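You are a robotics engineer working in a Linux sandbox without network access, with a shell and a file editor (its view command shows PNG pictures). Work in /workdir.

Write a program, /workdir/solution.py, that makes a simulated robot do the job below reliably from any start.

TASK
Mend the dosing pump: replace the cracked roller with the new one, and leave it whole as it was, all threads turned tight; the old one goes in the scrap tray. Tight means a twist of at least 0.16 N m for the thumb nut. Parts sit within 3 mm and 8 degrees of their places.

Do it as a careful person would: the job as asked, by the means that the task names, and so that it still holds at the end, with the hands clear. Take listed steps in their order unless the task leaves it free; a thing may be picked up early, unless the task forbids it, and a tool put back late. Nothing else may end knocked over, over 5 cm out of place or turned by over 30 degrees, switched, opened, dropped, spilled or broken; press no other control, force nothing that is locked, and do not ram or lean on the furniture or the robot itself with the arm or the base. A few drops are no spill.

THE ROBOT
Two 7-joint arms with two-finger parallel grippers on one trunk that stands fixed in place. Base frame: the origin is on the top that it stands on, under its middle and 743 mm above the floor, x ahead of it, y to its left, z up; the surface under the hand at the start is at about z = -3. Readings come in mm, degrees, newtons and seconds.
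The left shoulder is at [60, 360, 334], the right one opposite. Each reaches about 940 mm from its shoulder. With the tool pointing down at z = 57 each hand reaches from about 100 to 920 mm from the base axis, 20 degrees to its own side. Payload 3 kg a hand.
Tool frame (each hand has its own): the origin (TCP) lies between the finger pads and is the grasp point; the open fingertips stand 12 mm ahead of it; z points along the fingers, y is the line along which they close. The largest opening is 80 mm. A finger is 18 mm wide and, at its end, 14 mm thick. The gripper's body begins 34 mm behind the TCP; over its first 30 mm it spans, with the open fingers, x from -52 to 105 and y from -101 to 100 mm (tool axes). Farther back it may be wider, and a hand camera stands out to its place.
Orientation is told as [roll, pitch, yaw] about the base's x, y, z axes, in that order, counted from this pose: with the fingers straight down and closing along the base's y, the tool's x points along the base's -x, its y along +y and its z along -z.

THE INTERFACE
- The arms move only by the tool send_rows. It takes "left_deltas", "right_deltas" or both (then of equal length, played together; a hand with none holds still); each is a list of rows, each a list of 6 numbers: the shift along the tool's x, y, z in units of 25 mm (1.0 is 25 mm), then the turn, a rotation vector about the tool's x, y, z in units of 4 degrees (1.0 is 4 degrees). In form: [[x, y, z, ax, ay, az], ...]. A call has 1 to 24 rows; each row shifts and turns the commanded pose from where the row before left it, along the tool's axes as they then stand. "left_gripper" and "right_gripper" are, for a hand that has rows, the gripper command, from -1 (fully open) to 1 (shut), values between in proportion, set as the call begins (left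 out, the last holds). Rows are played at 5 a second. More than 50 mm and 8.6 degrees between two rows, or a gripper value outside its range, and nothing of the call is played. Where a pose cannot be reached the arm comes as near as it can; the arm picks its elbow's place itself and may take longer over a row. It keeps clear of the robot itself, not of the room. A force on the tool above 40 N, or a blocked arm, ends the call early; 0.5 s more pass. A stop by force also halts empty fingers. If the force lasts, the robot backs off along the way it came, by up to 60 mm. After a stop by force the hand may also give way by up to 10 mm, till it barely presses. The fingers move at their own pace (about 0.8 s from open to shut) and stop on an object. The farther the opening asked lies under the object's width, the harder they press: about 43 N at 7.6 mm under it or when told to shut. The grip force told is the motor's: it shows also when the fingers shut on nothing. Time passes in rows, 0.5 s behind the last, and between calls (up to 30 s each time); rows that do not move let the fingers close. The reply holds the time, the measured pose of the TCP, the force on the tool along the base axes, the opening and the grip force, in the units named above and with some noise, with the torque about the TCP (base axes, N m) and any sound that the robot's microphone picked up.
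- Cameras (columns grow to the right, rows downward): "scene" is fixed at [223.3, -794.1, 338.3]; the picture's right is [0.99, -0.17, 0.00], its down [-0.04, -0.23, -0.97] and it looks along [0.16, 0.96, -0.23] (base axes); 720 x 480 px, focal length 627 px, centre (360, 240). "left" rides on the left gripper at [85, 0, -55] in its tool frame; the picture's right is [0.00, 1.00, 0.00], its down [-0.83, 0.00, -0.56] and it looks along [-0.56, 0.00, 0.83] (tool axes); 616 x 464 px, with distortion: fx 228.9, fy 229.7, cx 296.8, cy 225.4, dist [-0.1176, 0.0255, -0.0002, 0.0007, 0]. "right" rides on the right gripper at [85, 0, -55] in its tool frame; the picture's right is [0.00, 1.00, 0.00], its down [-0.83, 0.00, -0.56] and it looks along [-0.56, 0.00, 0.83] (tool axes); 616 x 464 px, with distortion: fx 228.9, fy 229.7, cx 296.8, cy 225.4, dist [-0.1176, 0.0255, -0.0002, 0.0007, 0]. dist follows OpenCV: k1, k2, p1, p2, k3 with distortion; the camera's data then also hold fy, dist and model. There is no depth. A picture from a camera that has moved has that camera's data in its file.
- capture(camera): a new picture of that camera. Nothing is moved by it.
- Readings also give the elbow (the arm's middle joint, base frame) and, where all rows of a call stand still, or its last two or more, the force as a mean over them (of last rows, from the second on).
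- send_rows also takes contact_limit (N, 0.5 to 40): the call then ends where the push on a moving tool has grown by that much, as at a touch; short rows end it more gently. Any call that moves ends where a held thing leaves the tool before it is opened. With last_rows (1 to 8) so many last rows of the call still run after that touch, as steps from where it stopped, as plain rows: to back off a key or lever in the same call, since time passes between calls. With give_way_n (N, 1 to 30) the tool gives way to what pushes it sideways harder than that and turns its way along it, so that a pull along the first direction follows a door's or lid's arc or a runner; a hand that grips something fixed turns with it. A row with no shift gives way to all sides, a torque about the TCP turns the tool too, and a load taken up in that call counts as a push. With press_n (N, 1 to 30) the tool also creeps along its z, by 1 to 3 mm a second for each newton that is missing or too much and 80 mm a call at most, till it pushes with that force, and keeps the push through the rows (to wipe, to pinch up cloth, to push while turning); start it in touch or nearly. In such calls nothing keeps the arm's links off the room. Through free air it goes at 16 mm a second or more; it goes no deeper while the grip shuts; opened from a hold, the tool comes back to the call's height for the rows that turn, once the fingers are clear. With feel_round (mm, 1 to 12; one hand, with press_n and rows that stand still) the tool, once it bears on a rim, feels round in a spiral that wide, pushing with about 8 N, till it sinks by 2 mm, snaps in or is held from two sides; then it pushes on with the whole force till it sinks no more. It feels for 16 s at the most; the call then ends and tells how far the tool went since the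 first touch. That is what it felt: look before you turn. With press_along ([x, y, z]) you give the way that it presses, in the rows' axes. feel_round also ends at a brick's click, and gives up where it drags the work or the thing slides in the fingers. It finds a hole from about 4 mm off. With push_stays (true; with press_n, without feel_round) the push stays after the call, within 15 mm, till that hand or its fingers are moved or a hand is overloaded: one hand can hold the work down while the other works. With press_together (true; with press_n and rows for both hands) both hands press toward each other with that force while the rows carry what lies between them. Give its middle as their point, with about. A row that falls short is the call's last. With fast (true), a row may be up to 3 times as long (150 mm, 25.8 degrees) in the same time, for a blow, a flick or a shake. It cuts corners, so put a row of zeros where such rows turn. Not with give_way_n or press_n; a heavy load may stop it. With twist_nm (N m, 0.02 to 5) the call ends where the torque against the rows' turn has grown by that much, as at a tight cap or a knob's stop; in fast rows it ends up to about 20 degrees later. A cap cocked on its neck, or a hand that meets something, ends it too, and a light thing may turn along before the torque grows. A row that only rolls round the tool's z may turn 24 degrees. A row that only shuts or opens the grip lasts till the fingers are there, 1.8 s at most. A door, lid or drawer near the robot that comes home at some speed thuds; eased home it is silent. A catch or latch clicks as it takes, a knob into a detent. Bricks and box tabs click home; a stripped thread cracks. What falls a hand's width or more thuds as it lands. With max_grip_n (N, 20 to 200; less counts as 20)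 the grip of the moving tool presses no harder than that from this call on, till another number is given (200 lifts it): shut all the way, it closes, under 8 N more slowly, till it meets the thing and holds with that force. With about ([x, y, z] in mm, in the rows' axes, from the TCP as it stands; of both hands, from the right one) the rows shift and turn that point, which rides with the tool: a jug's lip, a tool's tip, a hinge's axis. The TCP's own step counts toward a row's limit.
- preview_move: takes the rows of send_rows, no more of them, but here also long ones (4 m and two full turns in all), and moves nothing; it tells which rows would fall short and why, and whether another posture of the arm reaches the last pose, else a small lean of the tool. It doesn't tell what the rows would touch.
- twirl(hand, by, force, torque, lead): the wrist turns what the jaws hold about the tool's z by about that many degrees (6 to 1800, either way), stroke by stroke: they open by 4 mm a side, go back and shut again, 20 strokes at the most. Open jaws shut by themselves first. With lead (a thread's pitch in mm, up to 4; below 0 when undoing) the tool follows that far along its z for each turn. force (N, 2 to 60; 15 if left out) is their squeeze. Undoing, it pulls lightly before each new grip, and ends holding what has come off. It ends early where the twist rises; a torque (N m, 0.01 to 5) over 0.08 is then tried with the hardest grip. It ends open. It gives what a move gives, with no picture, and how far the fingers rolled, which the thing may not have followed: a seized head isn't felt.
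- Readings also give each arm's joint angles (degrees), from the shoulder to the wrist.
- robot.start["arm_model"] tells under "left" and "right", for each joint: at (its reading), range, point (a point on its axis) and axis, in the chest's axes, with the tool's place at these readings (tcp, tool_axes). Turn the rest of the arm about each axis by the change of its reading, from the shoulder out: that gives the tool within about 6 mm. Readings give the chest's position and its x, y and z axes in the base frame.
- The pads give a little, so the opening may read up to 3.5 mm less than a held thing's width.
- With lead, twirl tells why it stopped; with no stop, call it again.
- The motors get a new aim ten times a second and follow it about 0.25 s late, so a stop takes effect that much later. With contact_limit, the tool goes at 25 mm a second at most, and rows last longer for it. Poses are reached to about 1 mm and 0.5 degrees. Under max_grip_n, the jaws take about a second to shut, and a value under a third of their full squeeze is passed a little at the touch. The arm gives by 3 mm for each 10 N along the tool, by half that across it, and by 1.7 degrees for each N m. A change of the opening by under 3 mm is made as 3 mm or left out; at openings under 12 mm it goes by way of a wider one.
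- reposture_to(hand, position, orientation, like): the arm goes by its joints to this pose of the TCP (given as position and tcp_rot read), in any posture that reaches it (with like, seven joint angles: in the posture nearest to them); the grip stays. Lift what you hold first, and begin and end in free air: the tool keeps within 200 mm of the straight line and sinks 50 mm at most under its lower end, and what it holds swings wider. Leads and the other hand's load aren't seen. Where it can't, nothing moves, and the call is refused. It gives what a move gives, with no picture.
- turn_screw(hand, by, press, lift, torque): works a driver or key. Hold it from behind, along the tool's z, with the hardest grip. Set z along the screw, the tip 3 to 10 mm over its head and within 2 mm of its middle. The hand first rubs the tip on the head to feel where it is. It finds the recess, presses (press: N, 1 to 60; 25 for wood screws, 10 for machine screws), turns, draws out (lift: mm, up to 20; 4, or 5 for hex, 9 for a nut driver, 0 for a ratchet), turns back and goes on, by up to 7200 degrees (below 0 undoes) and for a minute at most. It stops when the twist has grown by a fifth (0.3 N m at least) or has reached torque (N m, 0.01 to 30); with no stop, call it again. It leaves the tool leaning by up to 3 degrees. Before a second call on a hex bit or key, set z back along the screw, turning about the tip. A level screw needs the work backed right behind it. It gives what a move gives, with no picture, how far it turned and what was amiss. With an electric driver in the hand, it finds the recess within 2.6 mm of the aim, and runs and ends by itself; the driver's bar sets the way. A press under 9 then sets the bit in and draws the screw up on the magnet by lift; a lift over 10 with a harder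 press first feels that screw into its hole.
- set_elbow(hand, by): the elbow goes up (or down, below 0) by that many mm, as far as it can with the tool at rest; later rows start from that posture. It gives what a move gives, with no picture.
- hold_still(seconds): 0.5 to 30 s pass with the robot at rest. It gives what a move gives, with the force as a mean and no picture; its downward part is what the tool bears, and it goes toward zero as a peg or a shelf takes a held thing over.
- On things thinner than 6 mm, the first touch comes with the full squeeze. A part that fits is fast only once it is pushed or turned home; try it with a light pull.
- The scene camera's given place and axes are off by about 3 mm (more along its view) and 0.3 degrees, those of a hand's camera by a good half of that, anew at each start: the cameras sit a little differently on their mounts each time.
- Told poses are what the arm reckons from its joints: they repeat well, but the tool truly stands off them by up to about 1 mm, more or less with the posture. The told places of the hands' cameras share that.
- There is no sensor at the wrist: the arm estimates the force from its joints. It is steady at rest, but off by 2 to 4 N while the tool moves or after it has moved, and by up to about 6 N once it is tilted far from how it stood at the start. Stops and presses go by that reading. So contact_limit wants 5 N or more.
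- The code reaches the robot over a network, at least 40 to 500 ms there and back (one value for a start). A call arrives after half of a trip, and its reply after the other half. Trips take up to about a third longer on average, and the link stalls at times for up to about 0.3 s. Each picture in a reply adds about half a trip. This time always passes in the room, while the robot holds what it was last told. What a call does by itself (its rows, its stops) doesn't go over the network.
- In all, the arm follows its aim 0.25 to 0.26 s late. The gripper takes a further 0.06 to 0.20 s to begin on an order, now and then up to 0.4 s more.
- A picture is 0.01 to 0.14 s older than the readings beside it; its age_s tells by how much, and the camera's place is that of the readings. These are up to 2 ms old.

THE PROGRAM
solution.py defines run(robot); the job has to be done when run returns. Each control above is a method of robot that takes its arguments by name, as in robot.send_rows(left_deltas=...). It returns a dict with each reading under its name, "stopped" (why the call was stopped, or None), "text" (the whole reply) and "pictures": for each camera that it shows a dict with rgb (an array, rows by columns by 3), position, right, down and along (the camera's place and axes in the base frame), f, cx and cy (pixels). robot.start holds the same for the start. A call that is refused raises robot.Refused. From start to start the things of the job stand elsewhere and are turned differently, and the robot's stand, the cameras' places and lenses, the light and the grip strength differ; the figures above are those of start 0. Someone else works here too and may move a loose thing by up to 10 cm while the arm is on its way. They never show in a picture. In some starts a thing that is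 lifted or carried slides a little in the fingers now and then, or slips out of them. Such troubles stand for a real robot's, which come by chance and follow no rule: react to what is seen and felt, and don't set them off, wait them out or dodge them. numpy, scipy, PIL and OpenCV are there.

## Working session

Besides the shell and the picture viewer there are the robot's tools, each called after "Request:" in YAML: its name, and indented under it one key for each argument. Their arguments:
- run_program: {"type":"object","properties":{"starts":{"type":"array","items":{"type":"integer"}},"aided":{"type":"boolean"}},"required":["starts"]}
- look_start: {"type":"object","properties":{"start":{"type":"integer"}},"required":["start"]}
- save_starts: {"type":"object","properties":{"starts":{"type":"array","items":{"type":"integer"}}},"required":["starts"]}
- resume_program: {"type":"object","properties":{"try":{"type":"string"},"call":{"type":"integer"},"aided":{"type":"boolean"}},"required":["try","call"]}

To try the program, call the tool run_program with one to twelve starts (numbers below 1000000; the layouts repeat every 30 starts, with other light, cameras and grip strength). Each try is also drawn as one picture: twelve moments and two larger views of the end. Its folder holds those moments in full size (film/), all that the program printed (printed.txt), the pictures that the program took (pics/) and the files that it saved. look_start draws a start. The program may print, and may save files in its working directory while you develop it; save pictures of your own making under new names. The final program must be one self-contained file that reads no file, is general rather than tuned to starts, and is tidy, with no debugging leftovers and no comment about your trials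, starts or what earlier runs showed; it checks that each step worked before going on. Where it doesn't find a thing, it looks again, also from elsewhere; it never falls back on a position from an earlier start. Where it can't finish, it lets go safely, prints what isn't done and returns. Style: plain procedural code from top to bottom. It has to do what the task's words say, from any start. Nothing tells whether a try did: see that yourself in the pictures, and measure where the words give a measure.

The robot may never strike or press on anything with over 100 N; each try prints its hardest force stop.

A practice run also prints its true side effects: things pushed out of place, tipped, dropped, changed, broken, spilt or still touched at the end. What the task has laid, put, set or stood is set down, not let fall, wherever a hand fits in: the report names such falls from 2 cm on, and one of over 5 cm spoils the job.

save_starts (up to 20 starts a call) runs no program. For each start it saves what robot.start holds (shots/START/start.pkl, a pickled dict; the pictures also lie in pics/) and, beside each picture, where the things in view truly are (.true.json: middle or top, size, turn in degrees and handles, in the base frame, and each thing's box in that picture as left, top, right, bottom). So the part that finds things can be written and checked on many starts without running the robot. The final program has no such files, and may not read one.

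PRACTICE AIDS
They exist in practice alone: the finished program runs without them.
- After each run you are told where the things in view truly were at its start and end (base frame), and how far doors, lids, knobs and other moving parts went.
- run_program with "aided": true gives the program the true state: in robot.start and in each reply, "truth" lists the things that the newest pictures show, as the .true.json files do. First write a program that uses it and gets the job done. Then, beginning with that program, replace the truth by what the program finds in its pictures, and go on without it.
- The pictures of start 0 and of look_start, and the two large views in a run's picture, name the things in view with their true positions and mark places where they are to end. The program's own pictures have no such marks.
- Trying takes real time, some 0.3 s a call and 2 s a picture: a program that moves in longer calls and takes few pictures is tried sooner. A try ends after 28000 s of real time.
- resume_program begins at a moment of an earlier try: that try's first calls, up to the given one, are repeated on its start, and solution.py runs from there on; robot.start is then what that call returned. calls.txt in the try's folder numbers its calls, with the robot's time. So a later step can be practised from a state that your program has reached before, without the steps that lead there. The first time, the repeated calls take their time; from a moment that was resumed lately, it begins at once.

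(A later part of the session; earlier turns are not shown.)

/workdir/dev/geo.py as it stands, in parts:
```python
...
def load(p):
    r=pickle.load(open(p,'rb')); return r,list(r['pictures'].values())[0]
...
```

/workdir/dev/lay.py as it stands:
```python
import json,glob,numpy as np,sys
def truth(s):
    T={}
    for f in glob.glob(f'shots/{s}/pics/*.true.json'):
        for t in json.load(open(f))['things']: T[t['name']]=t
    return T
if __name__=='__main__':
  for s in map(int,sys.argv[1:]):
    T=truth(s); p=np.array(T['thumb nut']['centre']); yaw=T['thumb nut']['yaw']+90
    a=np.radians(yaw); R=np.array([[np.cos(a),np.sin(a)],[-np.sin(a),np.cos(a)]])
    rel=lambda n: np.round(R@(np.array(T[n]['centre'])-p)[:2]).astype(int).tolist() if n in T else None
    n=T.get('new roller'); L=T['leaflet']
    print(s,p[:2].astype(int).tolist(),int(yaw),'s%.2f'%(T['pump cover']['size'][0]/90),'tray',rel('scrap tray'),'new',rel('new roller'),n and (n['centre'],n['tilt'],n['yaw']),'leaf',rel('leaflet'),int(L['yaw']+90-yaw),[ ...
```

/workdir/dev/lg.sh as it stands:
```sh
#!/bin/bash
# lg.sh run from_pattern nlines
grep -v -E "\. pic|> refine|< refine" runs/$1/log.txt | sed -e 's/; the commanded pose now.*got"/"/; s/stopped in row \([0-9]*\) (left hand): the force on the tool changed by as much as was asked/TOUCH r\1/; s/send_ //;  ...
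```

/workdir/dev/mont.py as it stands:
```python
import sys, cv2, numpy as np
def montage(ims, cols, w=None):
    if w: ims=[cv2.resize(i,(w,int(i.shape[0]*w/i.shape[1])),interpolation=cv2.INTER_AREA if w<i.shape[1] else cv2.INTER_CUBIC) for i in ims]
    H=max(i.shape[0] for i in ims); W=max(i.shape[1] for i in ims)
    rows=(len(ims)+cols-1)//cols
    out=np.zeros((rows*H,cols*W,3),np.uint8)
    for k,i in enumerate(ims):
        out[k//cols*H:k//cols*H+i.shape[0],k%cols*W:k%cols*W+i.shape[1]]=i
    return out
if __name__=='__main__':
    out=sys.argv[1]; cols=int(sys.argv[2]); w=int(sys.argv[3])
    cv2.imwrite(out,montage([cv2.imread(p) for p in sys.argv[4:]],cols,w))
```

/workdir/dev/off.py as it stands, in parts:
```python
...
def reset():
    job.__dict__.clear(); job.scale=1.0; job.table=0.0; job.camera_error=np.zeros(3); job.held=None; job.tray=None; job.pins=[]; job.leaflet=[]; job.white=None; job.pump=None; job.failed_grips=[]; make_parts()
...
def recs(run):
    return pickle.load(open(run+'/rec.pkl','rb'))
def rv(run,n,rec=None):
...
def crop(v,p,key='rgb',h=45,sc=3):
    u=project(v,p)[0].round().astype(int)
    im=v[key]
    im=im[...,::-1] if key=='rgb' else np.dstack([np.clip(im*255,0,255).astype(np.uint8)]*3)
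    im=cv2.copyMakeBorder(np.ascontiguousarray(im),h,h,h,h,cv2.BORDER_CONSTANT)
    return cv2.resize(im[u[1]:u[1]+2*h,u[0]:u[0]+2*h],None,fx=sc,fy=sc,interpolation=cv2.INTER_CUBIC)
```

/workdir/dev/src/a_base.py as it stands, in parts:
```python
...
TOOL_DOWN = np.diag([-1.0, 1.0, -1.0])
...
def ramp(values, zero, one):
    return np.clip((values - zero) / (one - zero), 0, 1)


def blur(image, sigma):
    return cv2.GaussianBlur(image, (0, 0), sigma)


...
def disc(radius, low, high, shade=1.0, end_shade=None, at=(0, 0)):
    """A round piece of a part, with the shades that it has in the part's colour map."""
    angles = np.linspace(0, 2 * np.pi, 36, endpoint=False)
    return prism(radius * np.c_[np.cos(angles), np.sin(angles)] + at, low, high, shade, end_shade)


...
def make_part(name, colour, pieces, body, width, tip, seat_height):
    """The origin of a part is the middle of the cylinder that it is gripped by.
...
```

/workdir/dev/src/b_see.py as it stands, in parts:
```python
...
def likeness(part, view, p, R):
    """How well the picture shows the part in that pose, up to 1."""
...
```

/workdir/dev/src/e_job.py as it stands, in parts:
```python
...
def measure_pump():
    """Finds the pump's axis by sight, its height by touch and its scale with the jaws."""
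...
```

```bash
cd /workdir/dev && ./lg.sh 023_start15 "> fit_new_roller" 330 1 170 | grep -v -E "^\. [0-9]+ [0-9]+s [0-9]+  .*w 3[0-9.]+ *$" | head -120
```

```text
> fit_new_roller @137
> bring_over_seat new roller 81.00 
> locate new roller @137
> pin_down new roller [265.1, -39.7, 8.7] 
> exact_pose new roller [view,view,view] [265.1, -39.7, 8.7] -5.34 14 
< exact_pose [[266.8, -38.5, 5.7],R(t6.0 y0.2),[0.56,0.00,0.70]] 
< pin_down False EST new roller [265.1, -39.7, 8.7] err [-1.9, -3.7, 1.7] truetilt 18
> sightings new roller [view,view,view] 
< sightings [[267.3, -39.1, 5.5]] 
> pin_down new roller [267.3, -39.1, 5.5] 
> exact_pose new roller [view,view,view] [267.3, -39.1, 5.5] -8.24 14 
< exact_pose [[267.8, -37.3, 5.4],R(t10.6 y-0.1),[0.56,0.00,0.74]] 
< pin_down False 
> sightings new roller [view,view,view,view] 
< sightings [[267.8, -40.3, 6.2],[360.7, -23.9, -4.7],[273.6, 142.9, -5.5],[367.7, 139.2, -2.3]] 
> pin_down new roller [267.8, -40.3, 6.2] 
> exact_pose new roller [view,view,view] [267.8, -40.3, 6.2] -7.78 14 
< exact_pose [[267.2, -37.2, 5.7],R(t10.4 y0.1),[0.61,0.00,0.71]] 
< pin_down True EST new roller [267.2, -37.2, 5.7] err [0.2, -1.2, -1.3] truetilt 18
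> pick_up new roller @174
. 171 407s 1 {'g': 0.1773068259385665} [353.6, -40.0, 80.7] [0.2, 0.1, 0.1]  F [4.0, 2.0, 3.0] w 33.0  
> choose_grip new roller 
< choose_grip [[0.0, -0.2, 1.0],[[267.5, -39.3, 17.5],-84.42,10.36]] 
> still_there new roller 
< still_there True 
. 179 418s 9 {'cl': 7} [267.8, -39.4, 17.4] [0.2, 10.3, -84.3]  F [1.0, 1.0, 4.0] w 33.0  
. 181 421s 1 {'g': 1.0} [267.7, -39.4, 17.7] [0.2, 10.3, -84.3]  F [1.0, 1.0, 4.0] w 18.7  
. 183 423s 6  [267.5, -39.2, 29.8] [0.2, 10.3, -84.3]  F [2.0, 1.0, 2.0] w 18.7  HOLD new roller err [1.3, -0.2, -2.0] tilt 18
. 184 424s 4  [267.8, -38.8, 49.7] [0.2, 10.3, -84.3]  F [3.0, 0.0, 2.0] w 18.7  HOLD new roller err [0.7, 0.4, -1.2] tilt 18
< pick_up True 
. 185 426s 4  [267.1, -38.2, 128.4] [0.2, 10.3, -84.3]  F [2.0, 1.0, 2.0] w 18.7  HOLD new roller err [1.2, 0.2, -1.4] tilt 18
. 186 429s 12  [298.8, 60.0, 128.9] [0.2, -0.1, -2.0]  F [3.0, -0.0, 2.0] w 18.7  HOLD new roller err [0.7, -0.1, -1.3] tilt 8
. 187 430s 1  [298.6, 59.6, 111.0] [0.2, -0.1, -2.2]  F [4.0, 0.0, 5.0] w 18.7  HOLD new roller err [1.6, 0.3, -1.3] tilt 8
> hold_has_changed 
> seen_in_hand view 
< seen_in_hand [-2.7, -2.9] 
< hold_has_changed True 
. 189 431s 1  [298.9, 59.6, 129.6] [0.2, -0.1, -2.2]  F [3.0, -0.0, 2.0] w 18.7  HOLD new roller err [0.9, 0.3, 1.1] tilt 8
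. 190 432s 1  [299.1, 59.8, 108.1] [0.1, -0.1, -2.1]  F [2.0, 1.0, 2.0] w 18.7  HOLD new roller err [1.0, 0.1, 1.6] tilt 8
> hold_has_changed 
> seen_in_hand view 
< seen_in_hand [-0.2, -2.2] 
< hold_has_changed False 
. 192 434s 1  [298.8, 59.8, 99.6] [0.2, 0.0, -2.2]  F [1.0, 0.0, 3.0] w 18.7  HOLD new roller err [0.7, 0.1, 1.1] tilt 8
< bring_over_seat None EST new roller [298.7, 59.8, 90.1] err [0.7, -0.2, 1.1] truetilt 8
> feed_on new roller 11 18 @197
. 193 435s 1  [298.8, 59.9, 99.7] [0.2, -0.1, -2.2]  F [1.0, 0.0, 3.0] w 18.7  HOLD new roller err [0.7, 0.0, 1.2] tilt 8
. 194 436s 1  [298.7, 59.8, 98.6] [0.2, -0.1, -1.7]  F [2.0, 0.0, 4.0] w 18.7  HOLD new roller err [0.6, 0.1, 1.1] tilt 8
. 195 438s 11 {'cl': 9} [300.1, 59.3, 87.7] [0.0, -0.5, -1.7]  F [4.0, -0.0, 5.0] w 18.7 ["TOUCH r8"] HOLD new roller err [1.1, 0.7, 1.2] tilt 7
. 196 439s 5 {'cl': 11} [300.0, 59.4, 87.5] [0.0, -0.5, -1.6]  F [5.0, -1.0, 5.0] w 18.7 ["TOUCH r3"] HOLD new roller err [1.0, 0.6, 1.0] tilt 7
. 197 441s 3  [298.5, 60.2, 98.3] [0.1, -0.4, -1.7]  F [2.0, 0.0, 1.0] w 18.7  HOLD new roller err [1.5, -0.3, 0.8] tilt 7
. 198 442s 1  [298.9, 60.2, 98.3] [-0.3, 0.2, -1.7]  F [2.0, 0.0, 2.0] w 18.7  HOLD new roller err [0.8, -0.2, 0.8] tilt 7
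. 199 442s 1  [299.6, 59.6, 99.2] [0.2, 0.1, -1.7]  F [2.0, 0.0, 2.0] w 18.7  HOLD new roller err [0.5, 0.3, 0.7] tilt 7
. 200 443s 1  [300.6, 59.3, 98.5] [0.2, 0.1, -1.7]  F [1.0, -1.0, 4.0] w 18.7  HOLD new roller err [1.5, 0.6, 1.0] tilt 7
. 201 444s 1  [300.4, 59.3, 98.5] [0.1, -0.4, -1.7]  F [2.0, -1.0, 3.0] w 18.7  HOLD new roller err [1.4, 0.6, 1.0] tilt 6
. 202 447s 11 {'cl': 9} [299.8, 59.5, 86.8] [0.1, -0.5, -1.7]  F [3.0, -1.0, 2.0] w 18.7 ["TOUCH r9"] HOLD new roller err [0.8, 0.5, 1.3] tilt 6
. 203 448s 5 {'cl': 11} [299.8, 59.5, 86.8] [-0.4, -0.4, -1.7]  F [3.0, -1.0, 2.0] w 18.7 ["TOUCH r3"] HOLD new roller err [0.8, 0.6, 1.3] tilt 6
. 204 450s 4  [300.2, 59.7, 98.3] [0.1, -0.4, -1.7]  F [3.0, -0.0, 1.0] w 18.7  HOLD new roller err [1.2, 0.2, 0.8] tilt 6
. 205 450s 1  [297.3, 60.3, 99.1] [0.2, 0.0, -1.6]  F [3.0, -1.0, 2.0] w 18.7  HOLD new roller err [1.2, 0.6, 0.6] tilt 7
. 206 451s 1  [296.9, 59.6, 98.1] [0.2, 0.1, -1.7]  F [4.0, -0.0, 3.0] w 18.7  HOLD new roller err [0.8, 0.3, 1.6] tilt 7
. 207 453s 11 {'cl': 9} [297.3, 59.0, 96.7] [0.2, 0.0, -1.7]  F [3.0, -1.0, 3.0] w 18.7 ["TOUCH r3"] HOLD new roller err [1.2, -0.1, 1.2] tilt 7
. 208 454s 9 {'cl': 11} [297.5, 59.0, 96.6] [-0.3, 0.2, -1.6]  F [3.0, 0.0, 4.0] w 18.7 ["TOUCH r3"] HOLD new roller err [1.4, 0.0, 1.1] tilt 7
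. 209 455s 1  [296.8, 59.3, 98.7] [0.3, 0.1, -1.6]  F [3.0, 1.0, 2.0] w 18.7  HOLD new roller err [0.7, 0.6, 1.2] tilt 7
. 210 456s 1  [298.2, 61.6, 98.7] [0.1, -0.4, -2.2]  F [2.0, -0.0, 3.0] w 18.7  HOLD new roller err [1.2, 0.3, 1.2] tilt 7
. 211 457s 1  [298.4, 61.5, 98.6] [0.2, 0.1, -1.7]  F [2.0, 0.0, 3.0] w 18.7  HOLD new roller err [1.3, 0.4, 1.1] tilt 7
. 212 458s 11 {'cl': 9} [298.6, 61.3, 96.1] [0.2, 0.1, -1.7]  F [3.0, 1.0, 4.0] w 18.7 ["TOUCH r4"] HOLD new roller err [0.5, -0.4, 0.6] tilt 7
. 213 460s 9 {'cl': 11} [298.7, 61.4, 96.0] [-0.3, 0.2, -1.7]  F [3.0, -0.0, 3.0] w 18.7 ["TOUCH r3"] HOLD new roller err [0.6, -0.4, 0.5] tilt 7
. 214 461s 1  [298.8, 61.2, 98.6] [0.2, 0.1, -1.7]  F [2.0, -1.0, 1.0] w 18.7  HOLD new roller err [0.7, 0.7, 1.1] tilt 7
. 215 462s 1  [299.0, 58.2, 98.5] [0.1, -0.4, -1.7]  F [2.0, 0.0, 2.0] w 18.7  HOLD new roller err [1.0, -0.2, 1.0] tilt 7
. 216 463s 11 {'cl': 9} [298.3, 57.6, 96.0] [0.1, -0.4, -1.7]  F [0.0, -3.0, 3.0] w 18.7 ["TOUCH r4"] HOLD new roller err [1.3, 0.3, 0.5] tilt 7
. 217 465s 9 {'cl': 11} [298.5, 57.3, 96.1] [0.1, -0.4, -1.7]  F [1.0, -2.0, 3.0] w 18.7 ["TOUCH r3"] HOLD new roller err [0.5, 0.7, 0.6] tilt 7
. 218 466s 1  [298.4, 57.5, 98.3] [0.1, -0.4, -1.7]  F [2.0, -2.0, 2.0] w 18.7  HOLD new roller err [1.4, 0.4, 0.8] tilt 7
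. 219 466s 1  [300.6, 61.8, 98.4] [-0.3, 0.2, -1.7]  F [2.0, -2.0, 2.0] w 18.7  HOLD new roller err [1.5, 0.2, 0.9] tilt 8
. 220 467s 1  [301.7, 61.5, 99.3] [0.2, 0.1, -1.7]  F [2.0, -2.0, 2.0] w 18.7  HOLD new roller err [1.6, 0.4, 0.8] tilt 7
. 221 468s 1  [301.5, 61.5, 99.2] [0.1, -0.4, -1.7]  F [2.0, -2.0, 1.0] w 18.7  HOLD new roller err [1.5, 0.4, 0.7] tilt 7
. 222 469s 1  [301.3, 60.8, 98.1] [-0.2, 0.1, -1.7]  F [2.0, -1.0, 2.0] w 18.7  HOLD new roller err [1.2, 0.2, 0.6] tilt 7
. 223 472s 11 {'cl': 9} [300.3, 59.8, 87.3] [-0.2, -0.1, -1.7]  F [2.0, -2.0, 3.0] w 18.7 ["TOUCH r9"] HOLD new roller err [1.2, 0.2, 0.8] tilt 7
. 224 473s 5 {'cl': 11} [300.3, 59.9, 87.3] [-0.3, -0.1, -1.8]  F [1.0, -4.0, 3.0] w 18.7 ["TOUCH r3"] HOLD new roller err [1.2, 0.1, 0.8] tilt 7
. 225 474s 3  [300.7, 61.0, 98.4] [0.3, 0.3, -1.8]  F [2.0, 0.0, 0.0] w 18.7  HOLD new roller err [0.6, -0.1, 0.9] tilt 8
. 226 475s 1  [299.7, 63.4, 98.5] [0.3, 0.3, -1.8]  F [2.0, 0.0, 1.0] w 18.7  HOLD new roller err [1.6, 0.5, 1.0] tilt 7
. 227 476s 1  [298.2, 62.8, 99.3] [0.1, -0.2, -1.8]  F [2.0, 1.0, 1.0] w 18.7  HOLD new roller err [1.2, 0.1, 0.8] tilt 7
. 228 477s 1  [298.1, 62.9, 98.1] [0.1, -0.2, -1.8]  F [2.0, 0.0, 2.0] w 18.7  HOLD new roller err [1.1, 0.0, 0.6] tilt 7
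. 229 478s 1  [299.4, 62.2, 99.4] [-0.2, -0.1, -1.5]  F [2.0, 0.0, 1.0] w 18.7  HOLD new roller err [1.3, -0.2, 0.9] tilt 7
. 230 480s 11 {'cl': 9} [299.2, 62.3, 95.9] [-0.2, -0.1, -1.5]  F [2.0, 0.0, 3.0] w 18.7 ["TOUCH r4"] HOLD new roller err [1.1, -0.3, 0.4] tilt 7
. 231 481s 10 {'cl': 11} [299.4, 62.2, 95.9] [-0.2, -0.1, -1.5]  F [1.0, 1.0, 4.0] w 18.7 ["TOUCH r3"] HOLD new roller err [1.3, -0.2, 0.4] tilt 7
. 232 482s 1  [299.4, 62.2, 98.9] [0.3, -0.3, -1.5]  F [1.0, 1.0, 2.0] w 18.7  HOLD new roller err [1.4, -0.3, 0.4] tilt 7
. 233 483s 1  [295.9, 61.0, 98.9] [0.3, -0.2, -1.5]  F [2.0, 0.0, 2.0] w 18.7  HOLD new roller err [0.9, -0.1, 0.4] tilt 7
. 234 484s 11 {'cl': 9} [294.9, 61.3, 96.1] [0.3, -0.2, -1.5]  F [2.0, 1.0, 2.0] w 18.7 ["TOUCH r3"] HOLD new roller err [0.8, -0.4, 0.6] tilt 7
. 235 486s 10 {'cl': 11} [295.2, 61.4, 96.3] [-0.2, -0.1, -2.0]  F [2.0, 1.0, 2.0] w 18.7 ["TOUCH r3"] HOLD new roller err [1.1, -0.4, 0.8] tilt 7
. 236 486s 1  [295.4, 61.2, 98.9] [-0.2, -0.1, -2.0]  F [2.0, 1.0, 1.0] w 18.7  HOLD new roller err [1.3, -0.2, 0.4] tilt 7
. 237 487s 1  [296.3, 58.1, 98.5] [0.2, 0.3, -1.4]  F [1.0, 1.0, 3.0] w 18.7  HOLD new roller err [1.2, -0.2, 1.0] tilt 8
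. 238 489s 11 {'cl': 9} [296.2, 58.3, 96.1] [0.2, 0.3, -1.5]  F [0.0, 1.0, 4.0] w 18.7 ["TOUCH r3"] HOLD new roller err [1.1, -0.4, 0.6] tilt 8
. 239 490s 9 {'cl': 11} [296.4, 58.2, 96.1] [0.2, 0.3, -1.5]  F [1.0, 0.0, 4.0] w 18.7 ["TOUCH r3"] HOLD new roller err [1.3, -0.3, 0.6] tilt 8
. 240 491s 1  [296.7, 58.1, 98.6] [-0.2, 0.0, -1.4]  F [2.0, 2.0, 3.0] w 18.7  HOLD new roller err [0.6, -0.1, 0.1] tilt 7
. 241 492s 1  [298.2, 56.3, 98.6] [-0.3, -0.3, -1.9]  F [2.0, 2.0, 3.0] w 18.7  HOLD new roller err [1.2, -0.3, 1.1] tilt 7
. 242 493s 1  [298.6, 57.4, 99.4] [-0.3, -0.3, -1.8]  F [2.0, 2.0, 3.0] w 18.7  HOLD new roller err [0.6, -0.4, 0.9] tilt 7
. 243 494s 1  [298.3, 56.5, 98.0] [0.4, 0.1, -1.4]  F [3.0, 2.0, 4.0] w 18.7  HOLD new roller err [1.2, -0.6, 0.5] tilt 7
. 244 495s 1  [299.2, 56.3, 99.4] [-0.2, 0.2, -1.8]  F [2.0, 1.0, 3.0] w 18.7  HOLD new roller err [1.1, -0.3, 0.9] tilt 7
. 245 496s 11 {'cl': 9} [299.7, 55.6, 95.5] [-0.1, 0.2, -1.8]  F [2.0, 1.0, 4.0] w 18.7 ["TOUCH r4"] HOLD new roller err [1.6, 0.4, -0.0] tilt 8
. 246 498s 10 {'cl': 11} [299.7, 55.8, 95.5] [-0.1, 0.2, -1.8]  F [4.0, -0.0, 5.0] w 18.7 ["TOUCH r4"] HOLD new roller err [1.6, 0.2, -0.0] tilt 8
. 247 499s 1  [298.6, 56.3, 98.9] [0.4, 0.1, -1.9]  F [2.0, -0.0, 3.0] w 18.7  HOLD new roller err [1.5, 0.6, 0.4] tilt 8
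. 248 500s 1  [301.1, 58.7, 98.8] [0.2, -0.4, -1.8]  F [2.0, -1.0, 3.0] w 18.7  HOLD new roller err [1.1, 0.2, 0.3] tilt 7
. 249 501s 1  [300.7, 58.6, 98.5] [-0.2, 0.2, -1.8]  F [2.0, -0.0, 3.0] w 18.7  HOLD new roller err [0.6, 0.4, -0.0] tilt 8
. 250 502s 1  [301.6, 57.5, 98.7] [0.4, 0.1, -1.9]  F [2.0, 0.0, 3.0] w 18.7  HOLD new roller err [1.5, 0.4, 0.2] tilt 8
. 251 502s 1  [300.9, 58.8, 99.5] [-0.3, -0.3, -1.3]  F [2.0, 1.0, 2.0] w 18.7  HOLD new roller err [0.9, 0.2, -0.0] tilt 7
. 252 504s 11 {'cl': 9} [301.0, 59.4, 93.0] [-0.3, -0.2, -1.3]  F [1.0, 2.0, 3.0] w 18.7 ["TOUCH r6"] HOLD new roller err [1.0, 0.6, 0.5] tilt 7
. 253 506s 8 {'cl': 11} [301.0, 59.2, 93.1] [0.0, -0.2, -1.3]  F [2.0, 2.0, 3.0] w 18.7 ["TOUCH r3"] HOLD new roller err [0.9, -0.2, 0.6] tilt 8
. 254 507s 2  [300.8, 58.7, 99.2] [-0.1, -0.2, -1.3]  F [2.0, 1.0, 3.0] w 18.7  HOLD new roller err [0.8, 0.3, 0.7] tilt 7
!! TROUBLE the new roller doesn't find the way onto its seat
!! TROUBLE the new roller doesn't find the way onto its seat
> draw_back @259
. 255 509s 6  [300.6, 58.5, 128.7] [0.0, -0.2, -1.3]  F [2.0, 0.0, 3.0] w 18.7  HOLD new roller err [1.6, 0.5, 0.2] tilt 7
> lay_aside @260
> set_down [[234.0, -67.1, 12.6],-84.42,-0.06] 
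. 256 512s 12  [233.8, -67.3, 128.3] [0.2, -0.2, -84.5] q[25.0, 10.0, 41.0] F [2.0, -1.0, 2.0] w 18.7  HOLD new roller err [1.2, 0.3, -0.2] tilt 7
. 257 514s 5  [233.5, -66.6, 26.5] [0.2, 0.0, -84.8]  F [3.0, 0.0, 2.0] w 18.7  HOLD new roller err [1.6, -0.4, -0.0] tilt 8
. 258 516s 13 {'cl': 6.0} [233.5, -66.7, 15.8] [0.2, 0.0, -84.7]  F [3.0, 2.0, 2.0] w 18.7 ["TOUCH r8"] HOLD new roller err [1.6, 0.6, 0.3] tilt 8
. 259 518s 7 {'cl': 8.0} [233.6, -66.5, 15.9] [0.1, 0.0, -84.7]  F [3.0, 2.0, 1.0] w 18.7 ["TOUCH r3"] HOLD new roller err [1.4, 0.5, 0.4] tilt 8
. 260 519s 1 {'g': 0.1773068259385665} [233.7, -66.6, 15.7] [0.2, 0.0, -84.7]  F [3.0, 2.0, 2.0] w 32.6  
> fit_new_roller @267
```

```bash
cd /workdir/dev && ./lg.sh 023_start15 "> fit_new_roller" 400 2 150 | grep -B1 -E "^(<|!!|> (pick|lay|set_down))" | grep -v -E "^--|^> seen|^> hold|exact_pose|still_there" | sed -e 's/  F \[[^]]*\]//' | head -70
```

```text
< pin_down True EST new roller [233.9, -64.1, 3.1] err [0.9, -0.1, -1.9] truetilt 0
> pick_up new roller @275
> choose_grip new roller 
< choose_grip [[0.0, -0.0, 1.0],[[233.9, -64.1, 15.1],-84.42,0]] 
< seen_in_hand [-2.0, 0.5] 
. 283 548s 5  [233.5, -63.7, 46.5] [-0.1, -0.1, -84.4] w 18.7  HOLD new roller err [-0.6, -0.5, -2.2] tilt 0
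< pick_up True 
< seen_in_hand [-4.7, 1.2] 
< hold_has_changed True 
> lay_aside @294
> set_down [[234.0, -67.3, 12.1],-84.42,-0.20] 
< pin_down True EST new roller [234.5, -67.3, 3.1] err [0.5, 0.7, -1.9] truetilt 0
> pick_up new roller @310
> choose_grip new roller 
< choose_grip [[0.0, -0.0, 1.0],[[234.5, -67.3, 15.1],-84.42,0]] 
< seen_in_hand [-1.9, 1.0] 
. 318 597s 5  [234.3, -67.5, 47.5] [0.1, 0.0, -84.4] w 18.7  HOLD new roller err [0.2, -0.3, -1.5] tilt 0
< pick_up True 
< seen_in_hand [-5.3, 0.6] 
< hold_has_changed True 
> lay_aside @331
> set_down [[234.0, -67.3, 11.7],-84.42,-0.00] 
< pin_down True EST new roller [235.3, -67.1, 3.1] err [0.3, -0.1, -1.9] truetilt 0
> pick_up new roller @347
> choose_grip new roller 
< choose_grip [[0.0, -0.0, 1.0],[[235.3, -67.1, 15.1],-84.42,0]] 
< seen_in_hand [-2.0, 0.9] 
. 349 642s 5  [235.3, -67.1, 46.8] [0.1, 0.2, -84.3] w 18.7  HOLD new roller err [-0.6, -0.4, -2.0] tilt 0
< pick_up True 
< seen_in_hand [-5.1, 0.7] 
< hold_has_changed True 
> lay_aside @364
> set_down [[234.0, -66.7, 11.8],-84.42,0.20] 
< pin_down True EST new roller [234.6, -67.5, 3.1] err [0.6, 0.5, -1.9] truetilt 0
> pick_up new roller @380
> choose_grip new roller 
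< choose_grip [[0.0, -0.0, 1.0],[[234.6, -67.5, 15.1],-84.42,0]] 
< seen_in_hand [-1.9, 0.3] 
. 379 686s 5  [234.7, -67.4, 47.2] [0.3, -0.2, -84.0] q[18.0, 30.0, 42.0] F [1.0, 2.0, 0.0] w 18.7  HOLD new roller err [-0.7, 0.2, -1.6] tilt 0
< pick_up True 
< seen_in_hand [-5.1, 1.9] 
< hold_has_changed True 
> lay_aside @396
> set_down [[234.0, -67.1, 11.7],-84.42,-0.20] 
< pin_down True EST new roller [235.2, -67.3, 3.1] err [0.2, 0.7, -1.9] truetilt 0
> pick_up new roller @415
> choose_grip new roller 
< choose_grip [[0.0, -0.0, 1.0],[[235.2, -67.3, 15.1],-84.42,0]] 
< seen_in_hand [-2.1, 2.1] 
. 415 742s 5  [234.8, -67.1, 47.2] [-0.1, 0.0, -84.5] w 18.7  HOLD new roller err [0.2, 0.2, -2.1] tilt 0
< pick_up True 
< seen_in_hand [-5.4, 0.4] 
< hold_has_changed True 
> lay_aside @434
> set_down [[234.0, -66.9, 12.1],-84.42,0.00] 
< pin_down True EST new roller [234.4, -66.9, 3.1] err [0.4, 0.1, -1.9] truetilt 0
> pick_up new roller @450
> choose_grip new roller 
< choose_grip [[0.0, -0.0, 1.0],[[234.4, -66.9, 15.1],-84.42,0]] 
< seen_in_hand [-2.0, 2.2] 
. 451 792s 5  [234.0, -65.8, 47.2] [0.3, 0.1, -84.4] w 18.7  HOLD new roller err [-0.7, -0.2, -2.2] tilt 0
< pick_up True 
< seen_in_hand [-5.0, 1.1] 
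< hold_has_changed True 
> lay_aside @472
> set_down [[234.0, -66.5, 12.5],-84.42,0.00] 
< pin_down True EST new roller [234.2, -67.2, 3.1] err [0.2, 0.8, -1.9] truetilt 0
> pick_up new roller @488
> choose_grip new roller 
< choose_grip [[0.0, -0.0, 1.0],[[234.2, -67.2, 15.1],-84.42,0]] 
```

```bash
cd /workdir/dev && grep -n -B4 "< seen_in_hand" runs/023_start15/log.txt | grep -E "pic|< seen" | sed -n 7,16p; python - <<'E'
exec(open('off.py').read())
reset(); run='runs/023_start15'; rec=recs(run)
import re
L=open(run+'/log.txt').read().split('\n'); ns=[]
for i,l in enumerate(L):
    if '< seen_in_hand' in l:
        for j in range(i,0,-1):
            m=re.search(r'\. pic (\d+)',L[j])
            if m: ns.append((int(m[1]),l.strip())); break
print(ns[4:10])
ims=[]
for n,_ in ns[4:10]:
    v=rv(run,n,rec); p=v['tcp']+12*v['tool'][:,2]
    ims+= [np.vstack([crop(v,p,h=40,sc=3),crop(v,p,'pale',h=40,sc=3)])]
cv2.imwrite('m.png',montage(ims,6))
E
```

```text
315-      . pic 47 call 191
319:      < seen_in_hand [-0.2, -2.2] 
435-      . pic 52 call 281
439:      < seen_in_hand [-2.0, 0.5] 
447-      . pic 53 call 287
451:      < seen_in_hand [-4.7, 1.2] 
499-      . pic 58 call 316
503:      < seen_in_hand [-1.9, 1.0] 
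511-      . pic 59 call 322
515:      < seen_in_hand [-5.3, 0.6] 
[(52, '< seen_in_hand [-2.0, 0.5]'), (53, '< seen_in_hand [-4.7, 1.2]'), (58, '< seen_in_hand [-1.9, 1.0]'), (59, '< seen_in_hand [-5.3, 0.6]'), (64, '< seen_in_hand [-2.0, 0.9]'), (65, '< seen_in_hand [-5.1, 0.7]')]
```

View /workdir/dev/m.png

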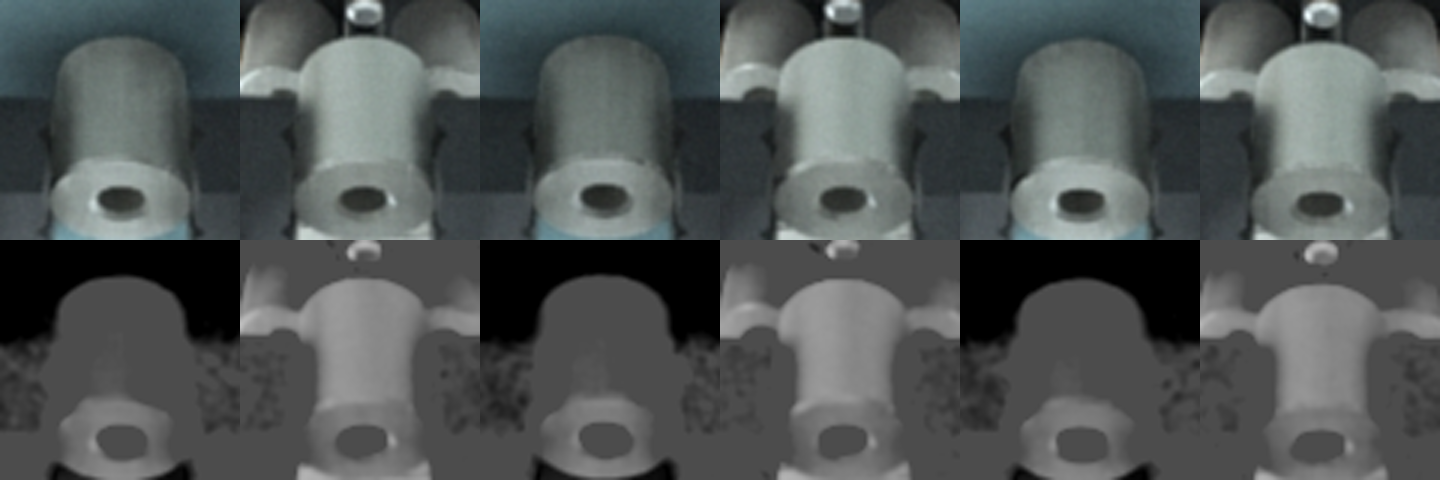

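```bash
cd /workdir/dev && cat slides.py; python - <<'E'
import re,glob
for d in sorted(glob.glob('runs/0[12]*_start*')):
    try: L=open(d+'/log.txt').read().split('\n')
    except: continue
    prev=None
    for l in L:
        m=re.search(r'\. (\d+) \d+s (\w+).*?\] \[(.*?)\].*w ([\d.]+) .*HOLD (.*) err (\[.*\]) tilt (\d+)',l)
        if 'hold_has_changed True' in l or '> pick_up' in l: prev=None
        if m:
            e=eval(m[6]); pit=eval('['+m[3]+']')[1]
            if prev and prev[0]==m[5] and (max(abs(a-b) for a,b in zip(e,prev[1]))>2.2 or (abs(pit-prev[3])<2 and abs(int(m[7])-prev[2])>3)): print(d[5:],m[1],m[5],prev[1],'->',e,'tilt',prev[2],'->',m[7],'w',m[4])
            prev=(m[5],e,int(m[7]),pit)
E
```

```text
import re,sys,numpy as np
for d in sys.argv[1:]:
    last=None;prev=''
    for l in open(d+'/log.txt'):
        m=re.search(r'HOLD (.*) err (\[.*\]) tilt (\d+)',l)
        if re.search(r'> pick_up|> twirl|twirl 0|< hold_has_changed True',l): last=None
        if m:
            e=np.array(eval(m[2]))
            if last is not None and np.linalg.norm(e-last)>2.5:
                f=lambda s:re.sub(r'\s+',' ',re.sub(r"\[['\"].*['\"]\]",'STOP',s))[:170]
                print(d[5:],'|',f(prev),'\n      ->',f(l))
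            last=e;prev=l
017_start2 163 new roller [0.2, 0.1, 0.5] -> [-30.9, 2.0, 81.3] tilt 90 -> 0 w 3
018_start0 37 cover [0.4, 0.8, 0.9] -> [0.6, -0.2, 3.2] tilt 0 -> 2 w 27.8
018_start2 380 thumb nut [-0.4, 0.5, -0.1] -> [23.5, -21.8, 101.7] tilt 1 -> 0 w 5
018_start2 686 thumb nut [0.1, 0.5, -0.3] -> [-0.1, 0.6, 4.0] tilt 0 -> 0 w 26.4
018_start2 714 thumb nut [0.1, -0.5, 0.4] -> [-130.8, -70.6, 110.1] tilt 1 -> 2 w 8
021_start13 18 new roller [1.3, -0.2, -1.1] -> [0.9, -0.8, -5.2] tilt 3 -> 3 w 18.0
021_start13 75 new roller [0.6, -0.2, -5.7] -> [0.5, -0.1, -0.2] tilt 6 -> 0 w 17.8
022_start13 82 new roller [-0.4, -0.5, -1.0] -> [0.3, -0.1, -2.3] tilt 0 -> 6 w 8
023_start0 218 new roller [0.8, 0.7, 0.1] -> [43.0, 14.1, 107.3] tilt 0 -> 169 w 4
023_start5 348 cover [-0.5, -0.1, -0.8] -> [6.6, 0.3, -8.1] tilt 0 -> 10 w 26.5
023_start5 383 cover [-0.5, 0.0, -0.4] -> [5.9, 0.0, -7.8] tilt 0 -> 10 w 26.5
```

```bash
cd /workdir/dev && python - <<'E'
import re,glob
for d in sorted(glob.glob('runs/023_start[05]'))+['runs/018_start13']:
    L=open(d+'/log.txt').read().split('\n'); last=''
    for i,l in enumerate(L):
        m=re.search(r'HOLD (.*) err (\[.*\]) tilt (\d+)',l)
        if m: last=m[0]
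        m=re.search(r'\. pic (\d+)',l)
        if m: pic=m[1]
        if '< seen_in_hand' in l:
            nxt=next((re.search(r'HOLD.*',x)[0] for x in L[i:i+8] if 'HOLD' in x),'')
            print(d[5:],pic,l.strip()[15:],'CHECK '+L[i+1].strip()[19:]+' | '+last if 'hold_has' in L[i+1] else 'ref | '+nxt)
E
```

```text
023_start0 8 [0.1, 3.4] ref | HOLD cover err [0.3, 0.9, -0.2] tilt 0
023_start0 15 [0.1, 0.8] ref | HOLD thumb nut err [0.1, 1.0, -0.5] tilt 0
023_start0 33 [-0.6, -0.0] ref | HOLD new roller err [1.0, 0.4, -0.6] tilt 0
023_start0 34 [-2.7, 1.5] CHECK True | HOLD new roller err [1.4, 0.1, -0.9] tilt 0
023_start0 35 [2.0, -0.9] CHECK True | HOLD new roller err [1.2, 0.2, 2.0] tilt 0
023_start0 36 [-3.2, 1.9] CHECK True | HOLD new roller err [0.5, -0.1, -0.9] tilt 0
023_start0 41 [-0.5, -0.7] ref | HOLD new roller err [0.7, 0.1, -0.1] tilt 0
023_start0 52 [-0.4, 0.1] ref | HOLD new roller err [0.3, 1.0, -0.4] tilt 180
023_start0 53 [-0.4, 16.6] CHECK True | HOLD new roller err [0.5, 0.7, -0.3] tilt 180
023_start0 58 [-0.6, -3.2] ref | HOLD new roller err [1.7, 1.1, -0.7] tilt 180
023_start0 59 [-1.3, 16.9] CHECK True | HOLD new roller err [1.6, 0.6, -1.1] tilt 180
023_start0 64 [-1.2, -5.4] ref | HOLD new roller err [1.1, 1.1, -0.4] tilt 180
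023_start0 65 [-1.5, 17.5] CHECK True | HOLD new roller err [1.2, -0.0, -0.7] tilt 180
023_start0 70 [-0.4, -0.9] ref | HOLD new roller err [1.1, 0.3, -0.5] tilt 180
023_start0 71 [-2.2, 1.1] CHECK True | HOLD new roller err [1.5, 0.3, -0.8] tilt 180
023_start0 72 [2.1, 0.5] CHECK True | HOLD new roller err [0.5, 0.3, 1.8] tilt 180
023_start0 73 [-2.0, 1.8] CHECK False | HOLD new roller err [1.3, -0.1, -0.6] tilt 180
023_start0 82 [-2.0, 3.2] ref | 
023_start0 83 [-1.5, 2.0] CHECK False | HOLD new roller err [1.6, 0.4, -1.0] tilt 180
023_start0 94 [-0.6, -2.2] ref | HOLD thumb nut err [0.7, -0.2, -0.4] tilt 1
023_start0 95 [-0.3, -0.2] CHECK False | HOLD thumb nut err [1.2, 0.1, -0.2] tilt 1
023_start0 106 [-0.7, 2.6] ref | HOLD cover err [0.5, -0.3, -0.7] tilt 0
023_start0 107 [-0.1, 4.7] CHECK False | HOLD cover err [0.1, 0.1, -0.3] tilt 0
023_start5 8 [0.0, -1.2] ref | HOLD cover err [-0.5, 0.0, -0.6] tilt 0
023_start5 14 [-1.1, 0.8] ref | HOLD thumb nut err [-0.2, -0.3, -0.9] tilt 0
023_start5 32 [-0.8, -2.3] ref | HOLD new roller err [1.0, -0.1, -0.9] tilt 0
023_start5 33 [-2.2, 3.8] CHECK False | HOLD new roller err [0.1, 0.3, -0.7] tilt 0
023_start5 38 [-1.2, -3.2] ref | HOLD new roller err [0.3, 0.2, -1.2] tilt 0
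023_start5 39 [-2.2, 3.2] CHECK False | HOLD new roller err [0.3, -0.2, -0.4] tilt 0
023_start5 47 [-2.3, 2.0] ref | HOLD rotor plate err [0.3, 0.3, -1.2] tilt 0
023_start5 48 [-1.6, 2.0] CHECK False | HOLD rotor plate err [0.1, 0.1, -0.6] tilt 0
023_start5 56 [-0.3, -3.1] ref | HOLD thumb nut err [0.5, -0.0, -0.9] tilt 0
023_start5 57 [-0.6, 0.3] CHECK False | HOLD thumb nut err [-0.2, 0.2, -0.6] tilt 0
023_start5 68 [-0.4, 9.7] ref | HOLD cover err [0.1, -0.4, -0.5] tilt 0
023_start5 69 [-0.6, -0.0] CHECK True | HOLD cover err [-0.6, 0.5, -1.1] tilt 0
023_start5 74 [-0.6, 10.4] ref | HOLD cover err [-0.8, 0.4, -1.2] tilt 0
023_start5 75 [-0.7, 1.1] CHECK True | HOLD cover err [-1.0, -0.5, -1.5] tilt 0
023_start5 80 [-0.4, 5.1] ref | HOLD cover err [0.1, -0.3, -0.7] tilt 0
023_start5 81 [0.0, -0.3] CHECK False | HOLD cover err [-0.6, 0.2, -0.4] tilt 0
018_start13 8 [[-0.4, -0.6, 1.5],R(t178.4 y-179.7),0.35] ref | HOLD cover err [-0.0, 0.1, -0.2] tilt 0
018_start13 14 [[0.1, 0.3, 6.5],R(t178.2 y-120.2),0.86] ref | HOLD thumb nut err [0.6, -0.4, 0.0] tilt 0
018_start13 32 [[-4.3, -0.3, 12.8],R(t178.5 y-179.9),0.63] ref | HOLD new roller err [1.4, 0.4, -1.2] tilt 0
018_start13 33 [[-3.8, -0.3, 13.2],R(t177.9 y-179.9),0.52] CHECK False | HOLD new roller err [0.9, -0.4, -1.9] tilt 0
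018_start13 34 [[-3.6, -0.1, 12.7],R(t179.4 y-179.9),0.52] CHECK False | HOLD new roller err [1.7, -0.5, -2.7] tilt 3
018_start13 35 [[-3.5, -0.2, 12.1],R(t180.0 y-179.9),0.52] CHECK False | HOLD new roller err [1.2, -0.2, -2.0] tilt 2
018_start13 36 [[-3.6, -0.0, 12.1],R(t179.6 y-179.9),0.53] CHECK False | HOLD new roller err [1.4, -0.7, -2.4] tilt 2
018_start13 44 [[-2.6, -0.0, 10.8],R(t179.3 y59.8),0.78] ref | HOLD rotor plate err [-0.8, -0.9, -2.0] tilt 0
018_start13 45 [[-2.5, 0.1, 11.3],R(t178.8 y60.0),0.73] CHECK False | HOLD rotor plate err [-1.0, -0.1, -2.0] tilt 0
018_start13 53 [[0.3, -0.1, 5.5],R(t179.1 y-120.4),0.88] ref | HOLD thumb nut err [0.5, 0.4, -1.9] tilt 1
018_start13 54 [[-0.2, 0.1, 5.5],R(t179.6 y-120.4),0.92] CHECK False | HOLD thumb nut err [0.1, -0.2, -2.1] tilt 1
018_start13 65 [[-0.3, -0.4, 1.2],R(t178.7 y-179.8),0.46] ref | HOLD cover err [0.4, 0.2, -1.3] tilt 0
018_start13 66 [[-0.0, 0.1, 1.2],R(t176.7 y-179.8),0.52] CHECK False | HOLD cover err [0.4, -0.6, -0.8] tilt 0
```

```bash
cd /workdir/dev && cat lay.py; python - <<'E'
import re,glob,pickle,numpy as np
for d in sorted(glob.glob('runs/02[3]_start*'))+glob.glob('runs/018_start*')+glob.glob('runs/017_start*'):
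    L=open(d+'/log.txt').read()
    m=re.search(r'< measure_pump.*err (\[.*?\]).*scale ([\d.]+) table ([-\d.]+) cam (.*)',L)
    if not m: continue
    rec=pickle.load(open(d+'/rec.pkl','rb')); T={}
    for n,r in rec[:14]:
        for t in r.get('truth') or []: T[t['name']]=t
    g=next(r for n,r in rec if n=='send_rows' and r['left_gripper_force']>10)
    print(d[5:],m[1],m[2],m[3],m[4],'| w',g['left_width'],g['left_gripper_force'],'| cover',T['pump cover']['foot_top_z'],T['pump cover']['size'],'tray',T.get('scrap tray',{}).get('foot_top_z'), 'roller',T.get('new roller',{}).get('foot_top_z'))
E
```

```text
import json,glob,numpy as np,sys
def truth(s):
    T={}
    for f in glob.glob(f'shots/{s}/pics/*.true.json'):
        for t in json.load(open(f))['things']: T[t['name']]=t
    return T
if __name__=='__main__':
  for s in map(int,sys.argv[1:]):
    T=truth(s); p=np.array(T['thumb nut']['centre']); yaw=T['thumb nut']['yaw']+90
    a=np.radians(yaw); R=np.array([[np.cos(a),np.sin(a)],[-np.sin(a),np.cos(a)]])
    rel=lambda n: np.round(R@(np.array(T[n]['centre'])-p)[:2]).astype(int).tolist() if n in T else None
    n=T.get('new roller'); L=T['leaflet']
    print(s,p[:2].astype(int).tolist(),int(yaw),'s%.2f'%(T['pump cover']['size'][0]/90),'tray',rel('scrap tray'),'new',rel('new roller'),n and (n['centre'],n['tilt'],n['yaw']),'leaf',rel('leaflet'),int(L['yaw']+90-yaw),[int(v) for v in L['size']])
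023_start0 [0.8, -1.0, -0.1] 1.004 -3.6 [1.7, 0.6, -1.0] | w 27.9 43.0 | cover [46.0, 125.0] [90.0, 90.0, 78.0] tray [-3.0, 24.0] roller [-3.0, 19.0]
023_start10 [-0.4, -0.6, 0.0] 0.956 -10.4 [-1.2, 1.0, 0.3] | w 26.6 40.7 | cover [38.0, 112.0] [86.0, 86.0, 74.0] tray [-9.0, 19.0] roller [-9.0, 12.0]
023_start15 [0.2, 0.0, 0.3] 1.028 -8.2 [-3.7, 0.1, 1.9] | w 28.6 43.1 | cover [44.0, 123.0] [92.0, 92.0, 79.0] tray [-6.0, 20.0] roller [-7.0, 22.0]
023_start2 [-0.3, 0.0, 0.6] 0.956 -5.7 [3.8, 0.3, -4.6] | w 26.6 40.0 | cover [42.0, 116.0] [86.0, 86.0, 75.0] tray [-5.0, 21.0] roller [-6.0, 14.0]
023_start5 [-0.8, -0.1, -0.2] 0.953 -4.3 [1.7, 1.0, -1.2] | w 26.6 38.2 | cover [44.0, 118.0] [86.0, 86.0, 75.0] tray [-3.0, 23.0] roller [-3.0, 17.0]
023_start6 [0.0, -0.5, 0.7] 0.960 -8.2 [0.2, -1.0, 1.4] | w 26.8 38.1 | cover [40.0, 114.0] [86.0, 86.0, 75.0] tray [-7.0, 19.0] roller [-7.0, 13.0]
018_start2 [-0.4, 0.0, 0.2] 0.949 -5.3 [3.8, 0.5, -4.2] | w 26.4 40.5 | cover [42.0, 116.0] [86.0, 86.0, 75.0] tray [-5.0, 21.0] roller [-6.0, 14.0]
018_start0 [0.9, -0.8, 0.2] 1.008 -3.7 [1.7, 0.7, -1.4] | w 28.0 43.6 | cover [46.0, 125.0] [90.0, 90.0, 78.0] tray [-3.0, 24.0] roller [-3.0, 19.0]
018_start5 [-0.8, -0.2, -0.1] 0.953 -4.2 [1.8, 1.1, -1.2] | w 26.6 38.1 | cover [44.0, 118.0] [86.0, 86.0, 75.0] tray [-3.0, 23.0] roller [-3.0, 17.0]
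018_start13 [-0.1, 0.4, 0.3] 0.966 -5.4 [-3.8, 0.8, 1.8] | w 26.9 40.2 | cover [44.0, 118.0] [87.0, 87.0, 75.0] tray [-3.0, 23.0] roller [-3.0, 17.0]
017_start2 [-0.5, -0.0, 0.1] 0.956 -6.2 [3.9, 0.4, -3.7] | w 26.6 40.0 | cover [42.0, 116.0] [86.0, 86.0, 75.0] tray [-5.0, 21.0] roller [-6.0, 14.0]
017_start13 [-0.2, 0.2, 0.6] 0.956 -3.8 [-3.0, 0.8, 0.5] | w 26.6 40.4 | cover [44.0, 118.0] [87.0, 87.0, 75.0] tray [-3.0, 23.0] roller [-3.0, 17.0]
```

```bash
cd /workdir/dev && python - <<'E'
exec(open('off.py').read())
import re
ims=[]
for run in ['runs/023_start0','runs/023_start5','runs/023_start15']:
    reset(); rec=recs(run)
    L=open(run+'/log.txt').read().split('\n'); out=[]; part=None
    for i,l in enumerate(L):
        m=re.search(r'> pick_up (.*) @',l)
        if m: part=m[1]
        m=re.search(r'\. pic (\d+)',l)
        if m: pic=int(m[1])
        if '< seen_in_hand' in l and part=='new roller':
            v=rv(run,pic,rec); v['bore']=ramp(v['light']-blur(v['light'],5),0,-0.7)
            mark=make_part('bore','bore',[disc(3.4,11,11)],[(10,-11,11)],1,0,0)
            R=v['tool']; p=v['tcp']+12*R[:,2]
            sc=[(likeness(mark,v,p+s*R[:,2],R@TOOL_DOWN),s) for s in np.arange(-6,12,0.25)]
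            out.append('%s%.2f(%.2f)'%('\nref ' if 'hold_has' not in L[i+1] else '',max(sc)[1],max(sc)[0]))
            if run.endswith('start0') and pic in (33,34,52,53): ims.append(crop(v,p,h=45,sc=4))
    print(run,' '.join(out))
cv2.imwrite('m.png',montage(ims,4))
E
```

```text
runs/023_start0 
ref -0.75(0.66) -1.00(0.61) -0.50(0.64) -1.00(0.62) 
ref 0.75(0.54) 
ref -1.00(0.68) 0.00(0.62) 
ref 0.00(0.55) -0.50(0.63) 
ref -0.25(0.64) -0.75(0.67) 
ref -0.75(0.56) -1.00(0.64) -0.75(0.66) 0.00(0.63)
runs/023_start5 
ref -0.25(0.66) 0.00(0.69) 
ref -0.75(0.59) 0.00(0.67)
runs/023_start15 -2.50(0.40) -2.75(0.41) 
ref -2.50(0.54) -2.25(0.54) 
ref -2.00(0.56) -2.50(0.52) 
ref -2.75(0.55) -2.75(0.51) 
ref -2.25(0.54) -2.50(0.52) 
ref -2.00(0.57) -2.50(0.51) 
ref -2.25(0.54) -2.25(0.49) 
ref -2.50(0.57) -2.25(0.60) 
ref -2.75(0.53) -3.25(0.53) -3.00(0.58)
```

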